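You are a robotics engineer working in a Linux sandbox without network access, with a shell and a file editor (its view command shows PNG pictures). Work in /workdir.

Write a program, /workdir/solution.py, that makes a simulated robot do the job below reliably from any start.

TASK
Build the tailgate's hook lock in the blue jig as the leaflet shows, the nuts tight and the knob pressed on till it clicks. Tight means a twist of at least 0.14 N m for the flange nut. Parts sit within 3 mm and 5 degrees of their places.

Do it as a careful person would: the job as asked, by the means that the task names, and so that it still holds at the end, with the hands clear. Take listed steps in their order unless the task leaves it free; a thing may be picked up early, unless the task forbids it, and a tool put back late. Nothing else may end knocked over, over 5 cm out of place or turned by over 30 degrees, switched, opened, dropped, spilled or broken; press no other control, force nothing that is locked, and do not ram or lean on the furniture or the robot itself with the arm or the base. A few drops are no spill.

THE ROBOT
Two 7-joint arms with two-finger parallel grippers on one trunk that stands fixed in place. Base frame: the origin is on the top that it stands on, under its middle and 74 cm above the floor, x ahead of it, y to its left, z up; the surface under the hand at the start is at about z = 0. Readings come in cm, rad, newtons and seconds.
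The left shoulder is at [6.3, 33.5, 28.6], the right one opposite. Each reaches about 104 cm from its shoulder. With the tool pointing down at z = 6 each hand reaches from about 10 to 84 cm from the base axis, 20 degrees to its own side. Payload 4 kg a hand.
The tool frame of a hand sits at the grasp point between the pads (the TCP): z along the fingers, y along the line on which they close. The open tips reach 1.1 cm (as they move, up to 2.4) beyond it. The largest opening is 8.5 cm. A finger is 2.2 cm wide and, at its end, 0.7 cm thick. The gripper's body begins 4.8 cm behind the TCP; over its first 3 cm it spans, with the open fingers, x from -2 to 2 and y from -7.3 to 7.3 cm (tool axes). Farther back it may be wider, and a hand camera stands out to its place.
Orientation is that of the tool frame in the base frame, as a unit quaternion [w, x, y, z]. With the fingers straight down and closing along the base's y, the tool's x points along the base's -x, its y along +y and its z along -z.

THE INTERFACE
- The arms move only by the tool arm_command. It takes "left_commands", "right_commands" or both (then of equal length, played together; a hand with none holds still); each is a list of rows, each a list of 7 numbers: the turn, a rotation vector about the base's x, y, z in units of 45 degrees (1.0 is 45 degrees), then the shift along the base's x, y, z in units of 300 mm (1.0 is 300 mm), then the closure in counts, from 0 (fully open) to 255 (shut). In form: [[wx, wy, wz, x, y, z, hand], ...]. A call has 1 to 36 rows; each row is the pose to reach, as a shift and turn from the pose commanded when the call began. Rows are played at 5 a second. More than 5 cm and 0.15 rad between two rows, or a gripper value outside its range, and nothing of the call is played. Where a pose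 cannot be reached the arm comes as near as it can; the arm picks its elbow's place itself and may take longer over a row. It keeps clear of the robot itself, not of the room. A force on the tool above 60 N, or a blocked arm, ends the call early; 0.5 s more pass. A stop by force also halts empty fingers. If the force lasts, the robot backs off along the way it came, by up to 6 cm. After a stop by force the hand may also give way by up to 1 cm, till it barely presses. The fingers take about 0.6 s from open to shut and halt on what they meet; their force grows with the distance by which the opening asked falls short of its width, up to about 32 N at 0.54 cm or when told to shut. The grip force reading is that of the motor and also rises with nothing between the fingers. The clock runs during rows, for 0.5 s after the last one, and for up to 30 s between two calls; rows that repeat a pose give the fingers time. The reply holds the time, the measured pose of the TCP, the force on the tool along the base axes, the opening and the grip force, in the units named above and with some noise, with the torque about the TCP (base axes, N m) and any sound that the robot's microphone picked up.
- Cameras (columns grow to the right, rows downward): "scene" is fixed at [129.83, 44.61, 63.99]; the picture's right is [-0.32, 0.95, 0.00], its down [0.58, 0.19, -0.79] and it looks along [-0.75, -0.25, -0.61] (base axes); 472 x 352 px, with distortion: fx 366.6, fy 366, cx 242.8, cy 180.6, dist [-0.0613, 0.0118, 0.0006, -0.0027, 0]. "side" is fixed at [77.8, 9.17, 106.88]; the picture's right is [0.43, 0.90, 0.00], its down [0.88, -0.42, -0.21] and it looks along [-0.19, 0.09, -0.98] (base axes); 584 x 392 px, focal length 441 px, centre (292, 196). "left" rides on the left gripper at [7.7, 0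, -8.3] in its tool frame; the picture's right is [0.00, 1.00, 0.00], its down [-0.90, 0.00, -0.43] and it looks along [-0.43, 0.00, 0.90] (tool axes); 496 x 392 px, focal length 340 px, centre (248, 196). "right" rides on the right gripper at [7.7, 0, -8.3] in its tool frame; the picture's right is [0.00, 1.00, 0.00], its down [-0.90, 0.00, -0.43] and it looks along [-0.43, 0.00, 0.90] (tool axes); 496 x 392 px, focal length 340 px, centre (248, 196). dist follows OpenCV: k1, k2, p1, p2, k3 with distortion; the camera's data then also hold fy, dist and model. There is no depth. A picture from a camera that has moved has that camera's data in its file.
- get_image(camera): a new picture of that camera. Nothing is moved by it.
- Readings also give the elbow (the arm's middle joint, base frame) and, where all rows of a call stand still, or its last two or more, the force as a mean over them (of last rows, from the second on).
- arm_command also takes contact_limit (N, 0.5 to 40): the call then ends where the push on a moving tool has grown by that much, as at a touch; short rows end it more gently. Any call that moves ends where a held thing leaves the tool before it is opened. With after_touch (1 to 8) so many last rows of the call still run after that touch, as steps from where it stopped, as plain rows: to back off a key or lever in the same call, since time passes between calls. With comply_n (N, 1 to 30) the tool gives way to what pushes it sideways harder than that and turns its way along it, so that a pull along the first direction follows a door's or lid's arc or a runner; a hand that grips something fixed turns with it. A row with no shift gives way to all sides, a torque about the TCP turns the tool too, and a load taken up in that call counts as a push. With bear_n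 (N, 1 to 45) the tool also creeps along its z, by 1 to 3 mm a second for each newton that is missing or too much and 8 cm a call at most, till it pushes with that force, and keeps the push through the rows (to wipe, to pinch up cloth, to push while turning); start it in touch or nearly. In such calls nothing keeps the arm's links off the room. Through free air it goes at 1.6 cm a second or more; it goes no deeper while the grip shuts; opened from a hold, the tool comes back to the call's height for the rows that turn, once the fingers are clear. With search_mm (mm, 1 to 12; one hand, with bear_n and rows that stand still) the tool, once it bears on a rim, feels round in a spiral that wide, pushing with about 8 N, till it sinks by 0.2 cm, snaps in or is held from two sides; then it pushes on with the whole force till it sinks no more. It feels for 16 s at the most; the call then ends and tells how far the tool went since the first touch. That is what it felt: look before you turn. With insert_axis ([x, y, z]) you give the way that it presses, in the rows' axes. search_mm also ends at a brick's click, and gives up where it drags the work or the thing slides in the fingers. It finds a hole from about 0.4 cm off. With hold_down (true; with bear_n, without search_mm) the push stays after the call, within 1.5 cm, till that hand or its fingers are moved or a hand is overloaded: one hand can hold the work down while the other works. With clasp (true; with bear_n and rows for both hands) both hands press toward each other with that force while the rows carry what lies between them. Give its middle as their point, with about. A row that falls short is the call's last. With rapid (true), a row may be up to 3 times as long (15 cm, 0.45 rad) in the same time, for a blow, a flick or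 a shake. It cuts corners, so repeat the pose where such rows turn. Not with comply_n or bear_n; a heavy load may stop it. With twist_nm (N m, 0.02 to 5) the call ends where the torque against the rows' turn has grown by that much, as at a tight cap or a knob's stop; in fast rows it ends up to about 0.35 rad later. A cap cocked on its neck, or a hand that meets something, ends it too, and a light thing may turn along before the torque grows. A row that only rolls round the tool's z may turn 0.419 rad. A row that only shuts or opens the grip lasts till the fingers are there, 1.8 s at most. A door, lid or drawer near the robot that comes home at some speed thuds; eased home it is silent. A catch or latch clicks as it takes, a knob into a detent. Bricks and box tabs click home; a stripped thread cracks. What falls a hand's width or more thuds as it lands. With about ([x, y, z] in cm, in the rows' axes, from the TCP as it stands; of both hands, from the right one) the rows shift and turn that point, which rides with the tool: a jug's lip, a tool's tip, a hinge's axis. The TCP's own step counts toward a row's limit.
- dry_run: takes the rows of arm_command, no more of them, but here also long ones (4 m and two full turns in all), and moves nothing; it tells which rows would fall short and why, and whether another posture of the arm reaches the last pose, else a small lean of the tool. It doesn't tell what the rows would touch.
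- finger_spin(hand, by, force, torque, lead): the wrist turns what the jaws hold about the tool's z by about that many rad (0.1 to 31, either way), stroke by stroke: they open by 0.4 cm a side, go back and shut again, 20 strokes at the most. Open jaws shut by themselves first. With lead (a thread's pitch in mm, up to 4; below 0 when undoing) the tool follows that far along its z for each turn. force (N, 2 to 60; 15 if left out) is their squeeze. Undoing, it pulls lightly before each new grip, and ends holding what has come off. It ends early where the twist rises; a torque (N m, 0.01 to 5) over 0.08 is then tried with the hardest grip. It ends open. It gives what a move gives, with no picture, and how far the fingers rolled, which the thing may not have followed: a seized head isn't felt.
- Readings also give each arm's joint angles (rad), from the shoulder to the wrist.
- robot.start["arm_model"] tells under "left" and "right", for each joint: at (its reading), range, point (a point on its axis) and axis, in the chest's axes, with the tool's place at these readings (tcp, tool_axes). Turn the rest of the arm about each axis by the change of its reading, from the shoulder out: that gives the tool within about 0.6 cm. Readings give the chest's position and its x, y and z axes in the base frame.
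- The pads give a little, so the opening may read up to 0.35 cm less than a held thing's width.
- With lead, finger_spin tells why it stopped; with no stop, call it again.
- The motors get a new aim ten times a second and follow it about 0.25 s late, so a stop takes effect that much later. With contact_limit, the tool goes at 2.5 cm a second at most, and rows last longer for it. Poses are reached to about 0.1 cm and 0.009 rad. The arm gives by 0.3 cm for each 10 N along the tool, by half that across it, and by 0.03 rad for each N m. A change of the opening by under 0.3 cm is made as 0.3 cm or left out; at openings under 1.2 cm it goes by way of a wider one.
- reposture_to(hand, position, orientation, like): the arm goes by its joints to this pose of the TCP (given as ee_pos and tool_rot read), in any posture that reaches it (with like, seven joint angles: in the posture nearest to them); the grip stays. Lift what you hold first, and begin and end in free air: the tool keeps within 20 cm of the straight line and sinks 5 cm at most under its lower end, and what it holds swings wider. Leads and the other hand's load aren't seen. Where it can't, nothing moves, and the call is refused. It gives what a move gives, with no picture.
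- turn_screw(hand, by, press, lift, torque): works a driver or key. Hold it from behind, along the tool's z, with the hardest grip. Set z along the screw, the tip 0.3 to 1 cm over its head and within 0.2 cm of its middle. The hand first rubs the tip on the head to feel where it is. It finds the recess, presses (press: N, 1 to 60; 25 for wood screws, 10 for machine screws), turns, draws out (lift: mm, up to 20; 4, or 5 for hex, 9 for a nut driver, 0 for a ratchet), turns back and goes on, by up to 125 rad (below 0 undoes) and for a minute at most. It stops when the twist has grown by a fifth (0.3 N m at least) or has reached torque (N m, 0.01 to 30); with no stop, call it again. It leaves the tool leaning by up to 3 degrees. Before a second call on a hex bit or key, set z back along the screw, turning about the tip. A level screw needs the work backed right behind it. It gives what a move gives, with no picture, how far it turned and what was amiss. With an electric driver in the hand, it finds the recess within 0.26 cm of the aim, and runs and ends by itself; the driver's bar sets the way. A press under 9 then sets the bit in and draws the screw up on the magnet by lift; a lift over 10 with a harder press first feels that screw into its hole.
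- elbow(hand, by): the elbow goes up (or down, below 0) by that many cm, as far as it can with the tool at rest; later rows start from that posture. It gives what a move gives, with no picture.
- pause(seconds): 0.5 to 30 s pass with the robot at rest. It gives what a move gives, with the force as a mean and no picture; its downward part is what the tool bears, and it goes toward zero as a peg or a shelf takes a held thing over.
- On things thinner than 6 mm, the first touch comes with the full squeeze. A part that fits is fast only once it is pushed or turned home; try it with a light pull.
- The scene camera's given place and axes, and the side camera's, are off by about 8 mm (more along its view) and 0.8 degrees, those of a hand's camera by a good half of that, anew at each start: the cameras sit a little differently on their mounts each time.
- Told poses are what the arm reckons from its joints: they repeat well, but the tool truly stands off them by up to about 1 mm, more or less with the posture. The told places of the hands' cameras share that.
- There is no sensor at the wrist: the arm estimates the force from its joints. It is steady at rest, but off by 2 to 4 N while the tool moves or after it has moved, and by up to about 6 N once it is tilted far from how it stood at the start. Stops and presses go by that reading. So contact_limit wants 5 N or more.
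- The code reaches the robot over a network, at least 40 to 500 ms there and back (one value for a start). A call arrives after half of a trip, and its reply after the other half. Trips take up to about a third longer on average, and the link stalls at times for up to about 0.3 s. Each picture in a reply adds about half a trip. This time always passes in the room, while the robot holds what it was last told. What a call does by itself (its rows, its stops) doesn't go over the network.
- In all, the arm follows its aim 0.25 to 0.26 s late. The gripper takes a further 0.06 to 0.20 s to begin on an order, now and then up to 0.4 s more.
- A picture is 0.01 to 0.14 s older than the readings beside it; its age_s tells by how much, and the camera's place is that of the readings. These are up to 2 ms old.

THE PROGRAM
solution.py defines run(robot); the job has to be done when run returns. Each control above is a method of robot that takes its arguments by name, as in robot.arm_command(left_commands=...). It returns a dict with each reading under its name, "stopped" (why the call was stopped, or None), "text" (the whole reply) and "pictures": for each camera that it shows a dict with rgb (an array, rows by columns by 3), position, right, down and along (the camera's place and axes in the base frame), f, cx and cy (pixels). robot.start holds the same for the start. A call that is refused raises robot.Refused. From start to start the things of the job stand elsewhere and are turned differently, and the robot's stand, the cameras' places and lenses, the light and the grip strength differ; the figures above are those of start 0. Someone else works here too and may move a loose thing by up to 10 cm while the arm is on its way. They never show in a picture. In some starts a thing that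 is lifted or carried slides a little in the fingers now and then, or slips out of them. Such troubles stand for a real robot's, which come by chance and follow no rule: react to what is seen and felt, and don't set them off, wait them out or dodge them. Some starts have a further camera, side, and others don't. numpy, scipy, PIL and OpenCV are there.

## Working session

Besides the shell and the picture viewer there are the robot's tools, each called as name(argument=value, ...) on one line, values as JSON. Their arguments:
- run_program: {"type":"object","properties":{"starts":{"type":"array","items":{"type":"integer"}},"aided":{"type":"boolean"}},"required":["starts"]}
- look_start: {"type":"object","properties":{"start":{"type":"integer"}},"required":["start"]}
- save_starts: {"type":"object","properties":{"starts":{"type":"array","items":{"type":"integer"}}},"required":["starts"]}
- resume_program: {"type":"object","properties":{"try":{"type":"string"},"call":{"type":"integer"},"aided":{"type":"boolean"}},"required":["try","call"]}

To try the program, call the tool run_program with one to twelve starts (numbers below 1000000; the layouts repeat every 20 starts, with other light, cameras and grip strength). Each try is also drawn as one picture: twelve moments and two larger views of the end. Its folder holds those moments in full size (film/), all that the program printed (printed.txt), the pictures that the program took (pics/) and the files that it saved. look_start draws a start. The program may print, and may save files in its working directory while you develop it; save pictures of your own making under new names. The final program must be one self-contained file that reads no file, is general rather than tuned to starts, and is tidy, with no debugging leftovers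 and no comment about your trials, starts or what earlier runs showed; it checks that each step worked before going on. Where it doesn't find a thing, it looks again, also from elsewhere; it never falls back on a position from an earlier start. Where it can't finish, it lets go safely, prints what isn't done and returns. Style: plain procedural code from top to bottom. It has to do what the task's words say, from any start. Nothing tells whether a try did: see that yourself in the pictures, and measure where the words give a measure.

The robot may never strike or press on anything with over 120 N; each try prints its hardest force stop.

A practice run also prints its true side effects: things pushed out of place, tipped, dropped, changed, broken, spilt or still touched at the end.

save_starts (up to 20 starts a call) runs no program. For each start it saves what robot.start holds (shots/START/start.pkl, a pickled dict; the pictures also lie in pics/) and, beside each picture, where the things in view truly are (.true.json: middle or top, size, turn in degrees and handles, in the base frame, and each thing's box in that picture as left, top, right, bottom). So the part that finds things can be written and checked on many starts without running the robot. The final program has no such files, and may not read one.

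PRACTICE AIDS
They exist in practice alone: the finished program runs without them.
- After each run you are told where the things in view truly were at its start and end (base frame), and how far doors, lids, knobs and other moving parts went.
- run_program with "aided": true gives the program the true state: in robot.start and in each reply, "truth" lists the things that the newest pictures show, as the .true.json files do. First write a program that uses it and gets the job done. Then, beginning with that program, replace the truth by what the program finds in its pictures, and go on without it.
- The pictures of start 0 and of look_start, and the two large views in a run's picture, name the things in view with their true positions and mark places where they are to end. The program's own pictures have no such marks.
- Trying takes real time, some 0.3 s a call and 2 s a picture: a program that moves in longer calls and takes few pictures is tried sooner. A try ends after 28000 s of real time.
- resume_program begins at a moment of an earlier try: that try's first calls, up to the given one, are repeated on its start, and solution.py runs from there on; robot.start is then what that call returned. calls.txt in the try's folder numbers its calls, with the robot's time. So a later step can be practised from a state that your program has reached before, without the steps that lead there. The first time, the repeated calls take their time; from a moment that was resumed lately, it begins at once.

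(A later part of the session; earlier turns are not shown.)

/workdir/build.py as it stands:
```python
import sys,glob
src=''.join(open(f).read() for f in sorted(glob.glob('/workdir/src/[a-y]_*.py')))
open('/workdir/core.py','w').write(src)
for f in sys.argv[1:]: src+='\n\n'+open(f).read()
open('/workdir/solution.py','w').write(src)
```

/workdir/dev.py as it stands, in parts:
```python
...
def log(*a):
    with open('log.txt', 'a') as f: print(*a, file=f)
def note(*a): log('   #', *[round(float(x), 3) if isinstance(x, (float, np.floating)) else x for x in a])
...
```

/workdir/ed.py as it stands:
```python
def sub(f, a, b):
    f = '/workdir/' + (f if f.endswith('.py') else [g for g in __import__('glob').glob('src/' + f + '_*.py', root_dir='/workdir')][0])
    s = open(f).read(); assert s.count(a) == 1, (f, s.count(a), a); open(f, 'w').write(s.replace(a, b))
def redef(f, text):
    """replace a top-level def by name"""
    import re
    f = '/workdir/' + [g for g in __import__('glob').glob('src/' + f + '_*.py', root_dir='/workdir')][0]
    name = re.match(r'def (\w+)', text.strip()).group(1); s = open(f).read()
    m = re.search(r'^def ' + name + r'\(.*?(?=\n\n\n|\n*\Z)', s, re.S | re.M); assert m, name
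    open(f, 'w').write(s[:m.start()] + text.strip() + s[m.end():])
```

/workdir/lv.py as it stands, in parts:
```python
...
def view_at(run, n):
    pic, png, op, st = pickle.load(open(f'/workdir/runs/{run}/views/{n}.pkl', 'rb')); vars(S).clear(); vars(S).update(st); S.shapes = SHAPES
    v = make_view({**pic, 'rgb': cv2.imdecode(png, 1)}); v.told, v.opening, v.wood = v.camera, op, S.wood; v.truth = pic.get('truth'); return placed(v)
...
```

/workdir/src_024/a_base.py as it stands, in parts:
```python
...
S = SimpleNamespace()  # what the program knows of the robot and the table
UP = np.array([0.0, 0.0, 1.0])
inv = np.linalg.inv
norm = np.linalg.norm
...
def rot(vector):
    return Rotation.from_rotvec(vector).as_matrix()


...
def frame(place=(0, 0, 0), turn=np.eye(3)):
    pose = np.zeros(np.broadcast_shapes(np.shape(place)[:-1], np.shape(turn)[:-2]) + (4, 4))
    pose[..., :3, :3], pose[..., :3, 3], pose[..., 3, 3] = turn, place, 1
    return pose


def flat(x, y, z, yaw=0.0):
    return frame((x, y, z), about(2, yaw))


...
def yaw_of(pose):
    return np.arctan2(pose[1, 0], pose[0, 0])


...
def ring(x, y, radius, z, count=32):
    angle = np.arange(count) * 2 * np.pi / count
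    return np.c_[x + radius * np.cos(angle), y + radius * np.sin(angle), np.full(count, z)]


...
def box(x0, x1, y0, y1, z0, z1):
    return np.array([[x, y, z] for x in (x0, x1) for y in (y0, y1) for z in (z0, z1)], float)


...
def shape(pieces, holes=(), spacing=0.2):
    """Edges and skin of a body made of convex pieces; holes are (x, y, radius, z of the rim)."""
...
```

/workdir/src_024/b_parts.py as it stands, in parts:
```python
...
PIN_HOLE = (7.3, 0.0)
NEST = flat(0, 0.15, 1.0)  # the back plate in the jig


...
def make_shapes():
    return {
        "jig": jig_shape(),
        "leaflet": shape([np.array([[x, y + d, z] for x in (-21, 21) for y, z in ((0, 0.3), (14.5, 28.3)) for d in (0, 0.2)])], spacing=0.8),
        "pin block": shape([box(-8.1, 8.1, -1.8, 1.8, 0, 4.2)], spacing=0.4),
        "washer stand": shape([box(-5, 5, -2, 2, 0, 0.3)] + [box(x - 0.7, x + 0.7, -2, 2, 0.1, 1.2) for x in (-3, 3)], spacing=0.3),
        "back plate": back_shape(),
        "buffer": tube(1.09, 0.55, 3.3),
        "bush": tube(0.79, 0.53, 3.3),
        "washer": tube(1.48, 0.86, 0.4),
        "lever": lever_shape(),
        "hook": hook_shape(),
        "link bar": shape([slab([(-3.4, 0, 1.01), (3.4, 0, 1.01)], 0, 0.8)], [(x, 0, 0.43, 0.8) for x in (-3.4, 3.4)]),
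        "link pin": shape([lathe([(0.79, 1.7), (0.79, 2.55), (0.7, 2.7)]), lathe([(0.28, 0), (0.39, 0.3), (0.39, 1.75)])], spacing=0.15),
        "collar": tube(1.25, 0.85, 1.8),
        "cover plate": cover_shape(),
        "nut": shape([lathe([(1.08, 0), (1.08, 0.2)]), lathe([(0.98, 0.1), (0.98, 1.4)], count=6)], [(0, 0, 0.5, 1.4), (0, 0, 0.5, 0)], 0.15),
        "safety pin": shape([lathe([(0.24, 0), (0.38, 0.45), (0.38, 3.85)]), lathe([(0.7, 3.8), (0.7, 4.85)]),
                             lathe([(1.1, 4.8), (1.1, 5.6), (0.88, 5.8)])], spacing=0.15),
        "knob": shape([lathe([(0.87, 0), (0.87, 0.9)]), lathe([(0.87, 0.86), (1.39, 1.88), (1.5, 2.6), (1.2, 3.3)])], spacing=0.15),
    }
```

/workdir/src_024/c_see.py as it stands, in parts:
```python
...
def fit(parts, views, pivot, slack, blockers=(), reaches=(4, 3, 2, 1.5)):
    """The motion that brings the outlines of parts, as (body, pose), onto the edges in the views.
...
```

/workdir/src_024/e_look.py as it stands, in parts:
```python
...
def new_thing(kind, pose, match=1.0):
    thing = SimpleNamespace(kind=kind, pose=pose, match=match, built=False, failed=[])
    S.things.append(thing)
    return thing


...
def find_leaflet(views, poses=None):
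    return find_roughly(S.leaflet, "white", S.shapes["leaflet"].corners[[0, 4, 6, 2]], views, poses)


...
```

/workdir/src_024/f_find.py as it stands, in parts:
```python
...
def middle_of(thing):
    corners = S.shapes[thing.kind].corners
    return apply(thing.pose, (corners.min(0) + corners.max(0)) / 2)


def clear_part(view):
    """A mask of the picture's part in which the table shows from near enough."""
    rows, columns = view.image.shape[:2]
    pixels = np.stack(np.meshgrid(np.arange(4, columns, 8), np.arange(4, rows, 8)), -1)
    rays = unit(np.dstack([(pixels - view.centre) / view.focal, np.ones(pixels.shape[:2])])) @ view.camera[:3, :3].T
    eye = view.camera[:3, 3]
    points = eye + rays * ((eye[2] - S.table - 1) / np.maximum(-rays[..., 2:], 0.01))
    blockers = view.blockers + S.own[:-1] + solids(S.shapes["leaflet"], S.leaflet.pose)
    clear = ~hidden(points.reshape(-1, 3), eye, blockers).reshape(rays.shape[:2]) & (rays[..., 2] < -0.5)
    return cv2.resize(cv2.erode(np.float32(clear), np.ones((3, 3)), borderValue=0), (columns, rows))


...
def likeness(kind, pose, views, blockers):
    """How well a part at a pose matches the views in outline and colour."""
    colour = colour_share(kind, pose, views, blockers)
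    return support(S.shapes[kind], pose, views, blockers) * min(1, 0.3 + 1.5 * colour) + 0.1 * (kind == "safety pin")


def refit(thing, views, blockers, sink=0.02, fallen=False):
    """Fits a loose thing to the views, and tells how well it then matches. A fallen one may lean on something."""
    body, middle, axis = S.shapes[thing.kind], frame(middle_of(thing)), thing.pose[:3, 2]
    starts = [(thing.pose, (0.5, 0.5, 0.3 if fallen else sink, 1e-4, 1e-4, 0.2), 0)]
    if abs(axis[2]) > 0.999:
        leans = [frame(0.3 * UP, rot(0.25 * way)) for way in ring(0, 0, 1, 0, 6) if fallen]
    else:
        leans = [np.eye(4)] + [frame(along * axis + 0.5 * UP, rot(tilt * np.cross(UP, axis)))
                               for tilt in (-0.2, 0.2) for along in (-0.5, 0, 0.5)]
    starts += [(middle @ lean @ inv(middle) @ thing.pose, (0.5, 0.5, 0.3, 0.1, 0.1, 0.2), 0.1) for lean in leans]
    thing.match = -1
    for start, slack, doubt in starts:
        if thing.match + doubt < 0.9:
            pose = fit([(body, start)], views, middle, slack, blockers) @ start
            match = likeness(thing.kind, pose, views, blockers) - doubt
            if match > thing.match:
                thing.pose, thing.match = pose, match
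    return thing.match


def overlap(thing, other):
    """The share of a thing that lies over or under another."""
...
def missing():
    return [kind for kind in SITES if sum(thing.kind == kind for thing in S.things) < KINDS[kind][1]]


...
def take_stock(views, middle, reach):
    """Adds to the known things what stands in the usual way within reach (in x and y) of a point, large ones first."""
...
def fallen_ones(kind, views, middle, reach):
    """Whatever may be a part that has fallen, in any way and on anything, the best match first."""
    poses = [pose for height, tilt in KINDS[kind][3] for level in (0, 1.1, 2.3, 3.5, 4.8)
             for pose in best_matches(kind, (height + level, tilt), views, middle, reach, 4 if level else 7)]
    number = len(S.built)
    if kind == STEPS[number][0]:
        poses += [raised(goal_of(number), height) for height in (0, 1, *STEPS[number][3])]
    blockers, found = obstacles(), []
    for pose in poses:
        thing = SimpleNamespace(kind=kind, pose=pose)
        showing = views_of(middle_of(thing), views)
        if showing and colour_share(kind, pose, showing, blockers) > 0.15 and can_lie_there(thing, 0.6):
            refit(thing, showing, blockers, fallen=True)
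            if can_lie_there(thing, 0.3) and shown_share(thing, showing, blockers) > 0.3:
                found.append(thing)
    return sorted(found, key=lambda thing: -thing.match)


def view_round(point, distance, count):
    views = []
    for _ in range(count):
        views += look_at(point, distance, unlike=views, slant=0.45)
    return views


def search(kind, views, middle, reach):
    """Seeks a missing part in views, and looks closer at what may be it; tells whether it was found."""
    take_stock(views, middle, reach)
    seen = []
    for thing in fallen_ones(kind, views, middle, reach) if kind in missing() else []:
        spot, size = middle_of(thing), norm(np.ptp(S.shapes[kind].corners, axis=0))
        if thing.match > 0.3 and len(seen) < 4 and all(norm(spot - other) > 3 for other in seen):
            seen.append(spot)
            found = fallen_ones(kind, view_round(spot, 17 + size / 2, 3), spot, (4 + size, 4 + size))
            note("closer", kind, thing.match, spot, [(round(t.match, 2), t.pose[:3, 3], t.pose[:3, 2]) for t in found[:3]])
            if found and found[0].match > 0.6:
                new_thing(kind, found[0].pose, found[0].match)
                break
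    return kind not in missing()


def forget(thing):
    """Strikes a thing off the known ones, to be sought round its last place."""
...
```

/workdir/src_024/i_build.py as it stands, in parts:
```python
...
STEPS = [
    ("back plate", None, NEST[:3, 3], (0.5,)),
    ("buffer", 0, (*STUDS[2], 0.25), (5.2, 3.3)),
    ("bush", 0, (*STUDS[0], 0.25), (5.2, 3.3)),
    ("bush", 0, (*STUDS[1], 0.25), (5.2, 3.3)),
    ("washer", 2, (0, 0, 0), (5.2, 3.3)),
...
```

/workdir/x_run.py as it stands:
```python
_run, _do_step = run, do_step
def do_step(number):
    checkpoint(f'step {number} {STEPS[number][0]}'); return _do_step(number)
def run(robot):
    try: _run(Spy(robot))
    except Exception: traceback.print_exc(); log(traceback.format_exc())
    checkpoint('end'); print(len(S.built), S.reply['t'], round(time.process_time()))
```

View /workdir/v/a.png

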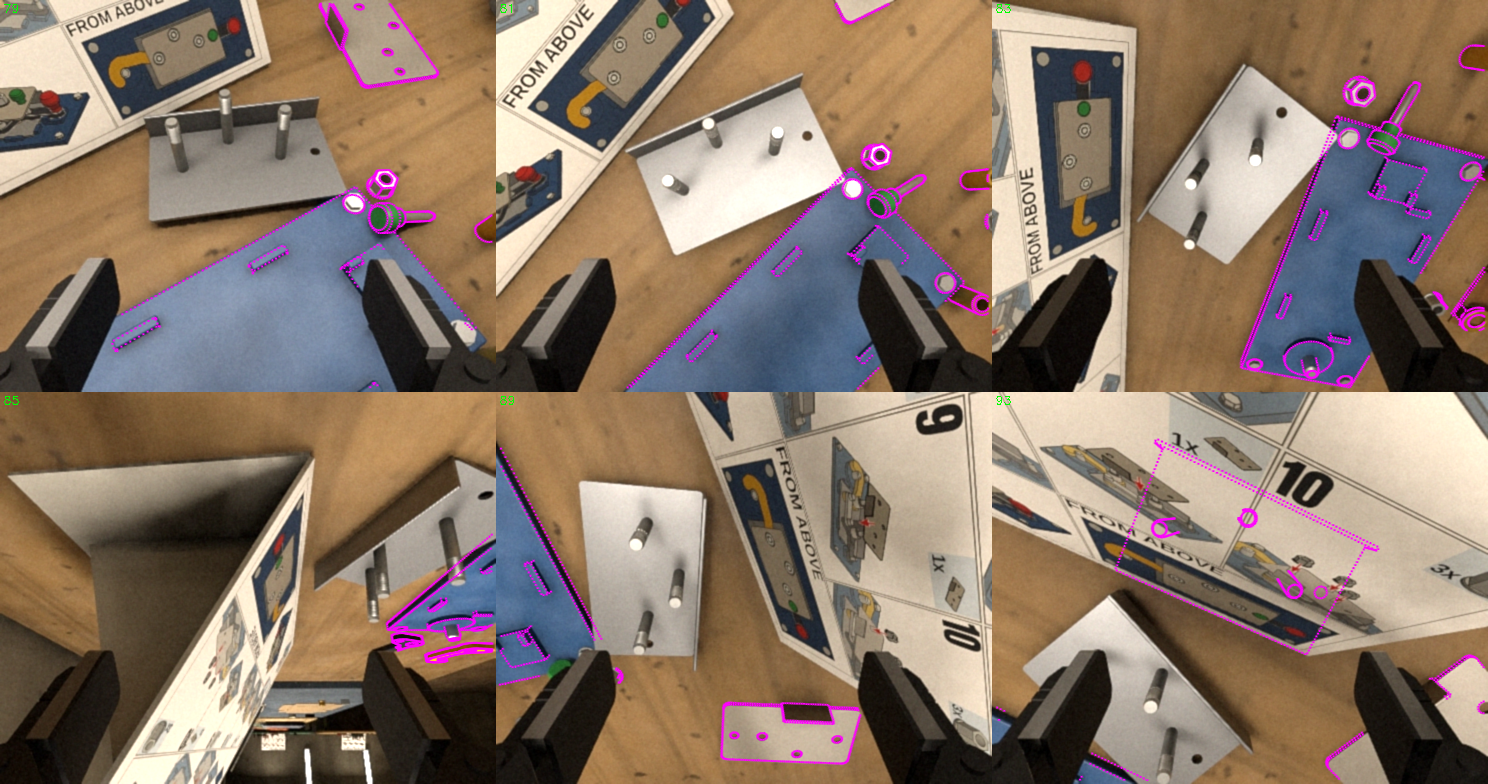

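```bash
cd /workdir && cat > e.py <<'E'
from ed import *
# leaflet as a wedge
sub('b', '''        "leaflet": shape([np.array([[x, y + d, z] for x in (-21, 21) for y, z in ((0, 0.3), (14.5, 28.3)) for d in (0, 0.2)])], spacing=0.8),
''', '''        "leaflet": shape([np.vstack([LEAFLET, box(-21, 21, 0, 14.7, 0, 0.1)])], spacing=0.8),
''')
sub('b', '''NEST = flat(0, 0.15, 1.0)  # the back plate in the jig
''', '''NEST = flat(-0.06, 0.08, 1.0)  # the back plate in the jig
LEAFLET = np.array([(-21, 0, 0.3), (21, 0, 0.3), (21, 14.5, 28.3), (-21, 14.5, 28.3)])  # its face, on a stand
''')
sub('e', 'S.shapes["leaflet"].corners[[0, 4, 6, 2]]', 'LEAFLET')

# finding fallen parts
redef('f', '''
def refit(thing, views, blockers, sink=0.02, fallen=False):
    """Fits a loose thing to the views, and tells how well it then matches. A fallen one may lean on something."""
    body, middle, axis = S.shapes[thing.kind], frame(middle_of(thing)), thing.pose[:3, 2]
    starts = [(thing.pose, (0.5, 0.5, 0.3 if fallen else sink, 1e-4, 1e-4, 0.2), 0)]
    if abs(axis[2]) < 0.999:
        leans = [np.eye(4)] + [frame(along * axis + 0.5 * UP, rot(tilt * np.cross(UP, axis)))
                               for tilt in (-0.2, 0.2) for along in (-0.5, 0, 0.5)]
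    else:
        tilts = ((0.1, 0.5), (0.2, 1)) if is_long(thing) else ((0.25, 0.3),)
        leans = [frame(up * UP, rot(tilt * way)) for tilt, up in tilts for way in ring(0, 0, 1, 0, 6) if fallen]
    starts += [(middle @ lean @ inv(middle) @ thing.pose, (0.5, 0.5, 0.3, 0.1, 0.1, 0.2), 0.1) for lean in leans]
    thing.match, reaches = -1, (10, 7, 4, 3, 2, 1.5) if fallen and is_long(thing) else (4, 3, 2, 1.5)
    for start, slack, doubt in starts:
        if thing.match + doubt < 0.9:
            pose = fit([(body, start)], views, middle, slack, blockers, reaches) @ start
            match = likeness(thing.kind, pose, views, blockers) - doubt
            if match > thing.match:
                thing.pose, thing.match = pose, match
    return thing.match
''')
sub('f', '''def clear_part(view):''', '''def is_long(thing):
    return np.ptp(S.shapes[thing.kind].corners, axis=0)[:2].max() > 5


def clear_part(view):''')
sub('f', '''    number = len(S.built)
    if kind == STEPS[number][0]:''', '''    if kind.endswith("plate"):  # its outline is much the same either way round
        half_turn = flat(*np.ptp(S.shapes[kind].corners, axis=0)[:2] + 2 * S.shapes[kind].corners.min(0)[:2], 0, np.pi)
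        poses += [pose @ half_turn for pose in poses]
    number = len(S.built)
    if kind == STEPS[number][0]:''')
redef('f', '''
def search(kind, views, middle, reach):
    """Seeks a missing part in views, and looks closer at what may be it; tells whether it was found."""
    take_stock(views, middle, reach)
    seen, found = [], []
    for thing in fallen_ones(kind, views, middle, reach) if kind in missing() else []:
        spot, size = middle_of(thing), norm(np.ptp(S.shapes[kind].corners, axis=0))
        unseen = len(seen) < 4 and all(norm(spot - other) > 3 for other in seen)
        if unseen and thing.match > 0.3 and all(other.match < 0.75 for other in found):
            seen.append(spot)
            found += fallen_ones(kind, view_round(spot, 17 + size / 2, 3), spot, (4 + size, 4 + size))[:1]
            note("closer", kind, thing.match, spot, [(round(t.match, 2), t.pose[:3, 3], t.pose[:3, 2]) for t in found[::-1]])
    best = max(found, key=lambda thing: thing.match, default=None)
    if best is not None and best.match > 0.6:
        new_thing(kind, best.pose, best.match)
    return kind not in missing()
''')
E
python e.py && python build.py dev.py x_run.py && cat > e.py <<'E'
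exec(open('lv.py').read().split("if __name__")[0])
run='024_start26'
for ns, spot, reach in (((79,81,83),(41,0,0),(24,24)), ((85,87,89),(41,-11,0),(23,23))):
    V=[view_at(run,n) for n in ns]; t0=time.time()
    F=fallen_ones('back plate',V,np.array(spot),reach)
    print(time.time()-t0)
    for t in F[:4]: print(round(t.match,2), middle_of(t), t.pose[:3,2], np.degrees(yaw_of(t.pose)))
E
python e.py
```

```text
4.955784559249878
0.84 [41.794  2.13   3.374] [-0.046 -0.114  0.992] 159.1683531552436
0.34 [41.818  2.276  3.937] [ 0. -0.  1.] -21.174352656813074
0.34 [41.817  2.276  3.941] [ 0. -0.  1.] -21.15704403069376
15.132789134979248
0.83 [41.831  2.113  3.348] [-0.041 -0.112  0.993] 159.18459359231613
0.83 [41.831  2.113  3.348] [-0.041 -0.112  0.993] 159.18399644146353
0.4 [19.791 -6.039  3.027] [-0.048  0.016  0.999] 72.29894280650903
0.4 [42.065  2.639  3.845] [-0.  0.  1.] -20.799879304611665
```

```bash
cd /workdir && awk '/CHECKPOINT .* step 7/,/CHECKPOINT .* step 8/' runs/024_start33/log.txt | grep -v image | grep "#\|search\|TOUCH" | cut -c1-260 | grep -v review | head -70; python t6.py '02[34]' | cut -c1-250
```

```text
   # plan hook 4.782 False [ 11.587 -21.411   2.804] -24.001
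   # still 0.944
   # grip hook 0.976 [-0.044  0.038  0.018  0.002 -0.002 -0.009] 1.88
   # grip hook 0.979 [-0.003  0.002  0.001 -0.     0.    -0.   ] 1.88
   # grip hook 0.987 [-0.001  0.002 -0.001 -0.    -0.    -0.001] 1.88
   # down 0.027 [29.    -3.    -0.025]
   # plan hook 2.977 True [27.574 -6.997  2.64 ] 0.15
   # still 0.86
   # grip hook 0.917 [ 0.007  0.005 -0.053  0.    -0.008  0.001] 1.96
   # grip hook 0.94 [ 0.003  0.001 -0.01   0.002  0.001 -0.001] 1.96
   # grip hook 0.844 [ 0.009 -0.    -0.004 -0.002 -0.004  0.001] 1.96
   # lock [ 0.004 -0.009  0.013  0.    -0.     0.   ]
   # lock [ 0.086 -0.017  0.    -0.    -0.     0.001]
   # grip hook 0.856 [-0.002 -0.     0.011 -0.002 -0.001  0.   ] 1.96
   # lock [-0.006 -0.004 -0.004  0.    -0.     0.   ]
   # lock [ 0.039 -0.006  0.    -0.    -0.     0.   ]
270 t=491.1 arm_co 36r d=[ 0.005 -0.    -4.791] w=[ 0.002  0.001 -0.002] g=254 {'contact_limit': 6} -> [41.89, -14.31, 7.01] F [1.6, -1.8, -0.6] T [0.19, 0.32, 0.08] op 1.96 30.0 stopped in row 25: TOUCH | 
   # stuck 2.639
271 t=496.8 arm_co 2r d=[0. 0. 0.] w=[0. 0. 0.] g=254 {'bear_n': 9, 'search_mm': 2, 'insert_axis': [0, 0, -1]} -> [41.6, -14.23, 6.18] F [0.8, -0.7, -1.2] T [0.19, 0.25, 0.13] op 1.96 29.7 stopped in row 2: it sank and bears again, or is held from two sides | 
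272 t=498.4 arm_co 13r d=[-0.007 -0.025 -1.863] w=[0.001 0.001 0.006] g=254 {'contact_limit': 6} -> [41.59, -14.22, 6.18] F [0.8, -1.0, -1.8] T [0.16, 0.2, 0.12] op 1.96 30.1 stopped in row 5: TOUCH | 
   # stuck 1.823
273 t=515.6 arm_co 2r d=[0. 0. 0.] w=[0. 0. 0.] g=254 {'bear_n': 9, 'search_mm': 2, 'insert_axis': [0, 0, -1]} -> [41.44, -14.12, 5.94] F [-5.1, -4.2, 7.1] T [-0.06, 0.08, -0.55] op 1.93 29.6  | the right tool went since the first touch: [-0.17, 0.09, -0.19]
   # grip hook 0.88 [ 0.167 -0.144  1.044 -0.013 -0.255 -0.038] 1.93
   # seat [-0.211  0.08   2.729 -0.075 -0.269 -0.014] [-5.1 -4.2  7.1]
   # grip hook 0.967 [ 0.029  0.066 -0.05  -0.005  0.004  0.018] 1.93
   # lock [-0.007  0.031 -0.008 -0.    -0.     0.002]
   # lock [-0.038  0.052 -0.    -0.    -0.    -0.001]
   # grip hook 0.95 [-0.     0.005 -0.01  -0.004 -0.002  0.002] 1.93
   # lock [ 0.002 -0.015 -0.002 -0.    -0.    -0.   ]
   # lock [ 0.001  0.015 -0.    -0.    -0.    -0.   ]
281 t=528.6 arm_co 36r d=[-0.02   0.013 -5.071] w=[ 0.002 -0.     0.002] g=254 {'contact_limit': 6} -> [42.16, -14.37, 7.39] F [1.1, 0.1, -1.1] T [0.03, 0.17, 0.2] op 1.93 29.8 stopped in row 21: TOUCH | 
   # stuck 2.96
282 t=535.2 arm_co 2r d=[0. 0. 0.] w=[0. 0. 0.] g=254 {'bear_n': 9, 'search_mm': 3, 'insert_axis': [0, 0, -1]} -> [41.95, -14.21, 6.02] F [1.4, -1.4, -2.3] T [0.11, 0.04, 0.15] op 1.93 29.9 stopped in row 2: it sank and bears again, or is held from two sides |
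283 t=536.9 arm_co 11r d=[ 0.033 -0.099 -1.632] w=[0.024 0.017 0.009] g=254 {'contact_limit': 6} -> [41.97, -14.29, 6.03] F [2.8, -1.1, -2.5] T [0.12, 0.27, 0.08] op 1.93 29.4 stopped in row 5: TOUCH | 
   # stuck 1.607
284 t=553.8 arm_co 2r d=[0. 0. 0.] w=[0. 0. 0.] g=254 {'bear_n': 9, 'search_mm': 3, 'insert_axis': [0, 0, -1]} -> [41.88, -14.23, 5.95] F [1.3, -0.5, -3.1] T [-0.02, 0.03, 0.1] op 1.93 30.1 stopped in row 2: it sank and bears again, or is held from two sides |
   # grip hook 0.879 [ 0.141  0.021  0.718 -0.001 -0.19   0.006] 1.93
   # seat [-0.097  0.016  2.32  -0.039 -0.209 -0.021] [ 1.3 -0.5 -3.1]
   # grip hook 0.907 [-0.003  0.005  0.009  0.001 -0.005  0.001] 1.93
   # lock [-0.008 -0.003 -0.009 -0.    -0.    -0.   ]
   # lock [-0.039  0.018 -0.    -0.    -0.     0.001]
   # grip hook 0.909 [ 0.004 -0.01   0.01  -0.008 -0.002 -0.001] 1.93
   # lock [ 0.035 -0.006 -0.005  0.    -0.    -0.   ]
   # lock [-0.017  0.004 -0.    -0.    -0.     0.002]
292 t=566.5 arm_co 36r d=[ 0.003 -0.01  -4.801] w=[ 0.001 -0.    -0.001] g=254 {'contact_limit': 6} -> [42.48, -14.42, 7.44] F [0.8, -1.2, -0.7] T [0.14, 0.0, 0.1] op 1.93 29.7 stopped in row 21: TOUCH | 
   # stuck 2.996
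293 t=573.0 arm_co 2r d=[0. 0. 0.] w=[0. 0. 0.] g=254 {'bear_n': 9, 'search_mm': 4, 'insert_axis': [0, 0, -1]} -> [42.15, -14.41, 6.29] F [0.6, -0.8, -2.5] T [0.24, 0.21, 0.01] op 1.93 30.0 stopped in row 2: it sank and bears again, or is held from two sides |
294 t=574.8 arm_co 14r d=[ 0.043 -0.055 -1.901] w=[0.016 0.017 0.004] g=254 {'contact_limit': 6} -> [42.18, -14.43, 6.31] F [0.2, -2.0, -3.2] T [0.25, 0.2, 0.03] op 1.93 30.1 stopped in row 5: TOUCH | 
   # stuck 1.883
295 t=592.0 arm_co 2r d=[0. 0. 0.] w=[0. 0. 0.] g=254 {'bear_n': 9, 'search_mm': 4, 'insert_axis': [0, 0, -1]} -> [42.09, -14.27, 6.16] F [-0.3, -1.2, 7.4] T [-0.02, 0.24, 0.1] op 1.93 29.6  | the right tool went since the first touch: [-0.08, 0.13, -0.13]
   # grip hook 0.817 [ 0.217 -0.018  0.965  0.018 -0.259 -0.005] 1.93
   # seat [-0.151 -0.056  2.748 -0.058 -0.263 -0.027] [-0.3 -1.2  7.4]
   # grip hook 0.946 [-0.004  0.003  0.009  0.    -0.004  0.001] 1.93
   # down 0.058 [53.    -3.    -0.025]
   # plan hook 2.873 True [57.177 -2.269  2.623] -0.035
   # still 0.853
   # grip hook 0.917 [ 0.004  0.037 -0.034  0.005 -0.004  0.007] 1.96
   # grip hook 0.929 [ 0.    -0.    -0.003  0.002  0.001 -0.001] 1.96
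   # grip hook 0.866 [ 0.008  0.    -0.008 -0.001 -0.004  0.001] 1.96
   # lock [-0.011 -0.013  0.008  0.    -0.    -0.002]
   # lock [ 0.061 -0.049  0.    -0.    -0.    -0.002]
   # grip hook 0.892 [-0.003 -0.002  0.01  -0.001 -0.    -0.   ] 1.96
   # lock [-0.015  0.021  0.013  0.    -0.     0.001]
   # lock [ 0.032 -0.006  0.    -0.    -0.     0.001]
324 t=651.0 arm_co 36r d=[ 0.023  0.015 -4.683] w=[ 0.001 -0.    -0.   ] g=254 {'contact_limit': 6} -> [41.91, -14.21, 7.18] F [0.0, 0.5, -2.7] T [-0.15, 0.06, 0.14] op 1.96 29.8 stopped in row 24: TOUCH | 
   # stuck 2.925
325 t=657.5 arm_co 2r d=[0. 0. 0.] w=[0. 0. 0.] g=254 {'bear_n': 9, 'search_mm': 2, 'insert_axis': [0, 0, -1]} -> [41.59, -14.12, 6.02] F [0.9, 0.2, -2.1] T [-0.02, 0.27, 0.19] op 1.96 29.6 stopped in row 2: it sank and bears again, or is held from two sides |
326 t=659.2 arm_co 13r d=[ 0.044 -0.027 -1.798] w=[ 0.014  0.016 -0.002] g=254 {'contact_limit': 6} -> [41.62, -14.13, 6.05] F [1.1, -0.2, -2.9] T [0.06, 0.2, 0.14] op 1.96 29.8 stopped in row 5: TOUCH | 
   # stuck 1.792
327 t=676.3 arm_co 2r d=[0. 0. 0.] w=[0. 0. 0.] g=254 {'bear_n': 9, 'search_mm': 2, 'insert_axis': [0, 0, -1]} -> [41.41, -14.1, 5.87] F [-3.3, -0.8, 6.2] T [0.02, 0.16, -0.52] op 1.93 29.8  | the right tool went since the first touch: [-0.22, 0.02, -0.15]
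back plate   n=17 stuck 10 | free: jig [-0.02  0.  ] cam [-0.02  0.01] | stuck: jig [-0.07 -0.09] [0.04 0.05] cam [-0.    0.05] [0.08 0.09] h [0.3 0.3 0.4 0.5 0.6]
buffer       n=17 stuck 6 | free: jig [-0.01  0.01] cam [ 0.01 -0.01] | stuck: jig [ 0.04 -0.04] [0.09 0.14] cam [0.06 0.04] [0.13 0.09] h [3.4 3.5 3.5 4.  5.  5.8]
bush         n=32 stuck 16 | free: jig [-0.01  0.02] cam [0.02 0.  ] | stuck: jig [0.06 0.01] [0.07 0.06] cam [ 0.04 -0.03] [0.07 0.07] h [3.2 3.4 3.4 3.4 3.5 3.6]
washer       n=32 stuck 8 | free: jig [-0.01  0.  ] cam [0.01 0.01] | stuck: jig [ 0.02 -0.03] [0.13 0.15] cam [ 0.   -0.09] [0.14 0.12] h [2.9 2.9 3.  3.  3.  3.  3.1 3.1]
lever        n=16 stuck 9 | free: jig [0.   0.04] cam [ 0.02 -0.04] | stuck: jig [ 0.06 -0.02] [0.09 0.07] cam [0.06 0.02] [0.09 0.07] h [2.9 2.9 2.9 3.  3.  3.  3.1 3.3 3.4]
hook         n=16 stuck 5 | free: jig [-0.02  0.01] cam [ 0.01 -0.  ] | stuck: jig [-0.11 -0.01] [0.09 0.06] cam [-0.  0.] [0.15 0.05] h [2.6 2.6 2.6 2.9 3. ]
link bar     n=16 stuck 0 | free: jig [ 0.01 -0.  ] cam [0.01 0.01] | stuck: jig   cam   h []
link pin     n=32 stuck 0 | free: jig [-0.01 -0.  ] cam [0.02 0.01] | stuck: jig   cam   h []
collar       n=32 stuck 18 | free: jig [ 0. -0.] cam [-0.   -0.01] | stuck: jig [0.07 0.03] [0.11 0.11] cam [ 0.06 -0.04] [0.1  0.12] h [1.7 1.9 1.9 2.  2.  2. ]
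cover plate  n=16 stuck 1 | free: jig [-0.01  0.01] cam [-0.    0.01] | stuck: jig [ 0.04 -0.08] [0. 0.] cam [ 0.04 -0.08] [0. 0.] h [1.9]
nut          n=48 stuck 2 | free: jig [-0.    0.02] cam [ 0.02 -0.  ] | stuck: jig [-0.05  0.15] [0.01 0.04] cam [ 0.16 -0.03] [0.04 0.01] h [0.9 0.9]
safety pin   n=16 stuck 2 | free: jig [0.03 0.01] cam [0.04 0.01] | stuck: jig [ 0.09 -0.03] [0.03 0.01] cam [-0.07 -0.06] [0.01 0.03] h [4. 4.]
knob         n=16 stuck 10 | free: jig [0.03 0.02] cam [0.03 0.01] | stuck: jig [ 0.09 -0.  ] [0.09 0.1 ] cam [ 0.08 -0.04] [0.11 0.07] h [1.2 1.3 1.4 1.4 1.4]
```

```bash
cd /workdir && cat > t8.py <<'E'
import glob, re, sys, collections
R = collections.defaultdict(list)
for d in sorted(glob.glob(f'runs/{sys.argv[1]}*')):
    kind = None
    for l in open(d + '/log.txt'):
        w = l.split()
        if l.startswith('CHECK'):
            if kind and ev != '.': R[kind].append(d.split('start')[1] + ':' + ev)
            kind = ' '.join(w[4:]); ev = ''
        if l.startswith('   # stuck'): ev += 's'
        if l.startswith('   # seat'): ev += '.'
for k, r in R.items():
    print(k, ' '.join(x for x in r if not x.endswith(':s.')), '| single:', sum(x.endswith(':s.') for x in r))
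E
python t8.py '02[34]';  awk '/CHECKPOINT .* step 7/,/CHECKPOINT .* step 8/' runs/024_start33/log.txt | grep -v image | grep "# s\|# lock\|TOUCH\|# plan" | cut -c1-200 | tail -22
```

```text
back plate 26: | single: 10
bush 32:ss. | single: 15
washer  | single: 8
lever 20:ss. 25:ss. | single: 7
collar  | single: 18
knob  | single: 10
buffer 30:ss.s.s.s.s.s.s.s.ss. 33:.. | single: 5
link pin  | single: 1
nut 37:ss. | single: 1
safety pin 37:ss. | single: 7
hook 29:ss. 33:ss.ss.ss.ss.. 36:ss.. 37:sss. | single: 1
cover plate  | single: 1
294 t=574.8 arm_co 14r d=[ 0.043 -0.055 -1.901] w=[0.016 0.017 0.004] g=254 {'contact_limit': 6} -> [42.18, -14.43, 6.31] F [0.2, -2.0, -3.2] T [0.25, 0.2, 0.03] op 1.93 30.1 stopped in row 5: TOUCH |
   # stuck 1.883
   # seat [-0.151 -0.056  2.748 -0.058 -0.263 -0.027] [-0.3 -1.2  7.4]
   # plan hook 2.873 True [57.177 -2.269  2.623] -0.035
   # still 0.853
   # lock [-0.011 -0.013  0.008  0.    -0.    -0.002]
   # lock [ 0.061 -0.049  0.    -0.    -0.    -0.002]
   # lock [-0.015  0.021  0.013  0.    -0.     0.001]
   # lock [ 0.032 -0.006  0.    -0.    -0.     0.001]
324 t=651.0 arm_co 36r d=[ 0.023  0.015 -4.683] w=[ 0.001 -0.    -0.   ] g=254 {'contact_limit': 6} -> [41.91, -14.21, 7.18] F [0.0, 0.5, -2.7] T [-0.15, 0.06, 0.14] op 1.96 29.8 stopped in row 24: TO
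   # stuck 2.925
326 t=659.2 arm_co 13r d=[ 0.044 -0.027 -1.798] w=[ 0.014  0.016 -0.002] g=254 {'contact_limit': 6} -> [41.62, -14.13, 6.05] F [1.1, -0.2, -2.9] T [0.06, 0.2, 0.14] op 1.96 29.8 stopped in row 5: TOUC
   # stuck 1.792
   # seat [-0.221  0.099  2.754 -0.071 -0.267 -0.005] [-3.3 -0.8  6.2]
   # lock [ 0.011 -0.012 -0.003 -0.    -0.     0.001]
   # lock [-0.064  0.015 -0.    -0.    -0.     0.003]
   # lock [ 0.     0.003 -0.009 -0.    -0.     0.   ]
   # lock [-0.004  0.007 -0.    -0.     0.     0.002]
   # seat [ 0.04  -0.028  0.079 -0.009 -0.006 -0.006] [ 1.2 -1.2 -1.1]
   # lock [-0.028 -0.012 -0.035 -0.    -0.     0.   ]
   # lock [-0.013  0.01  -0.     0.    -0.    -0.001]
   # settle hook 0.96 [ 0.009 -0.029  0.    -0.    -0.    -0.007]
```

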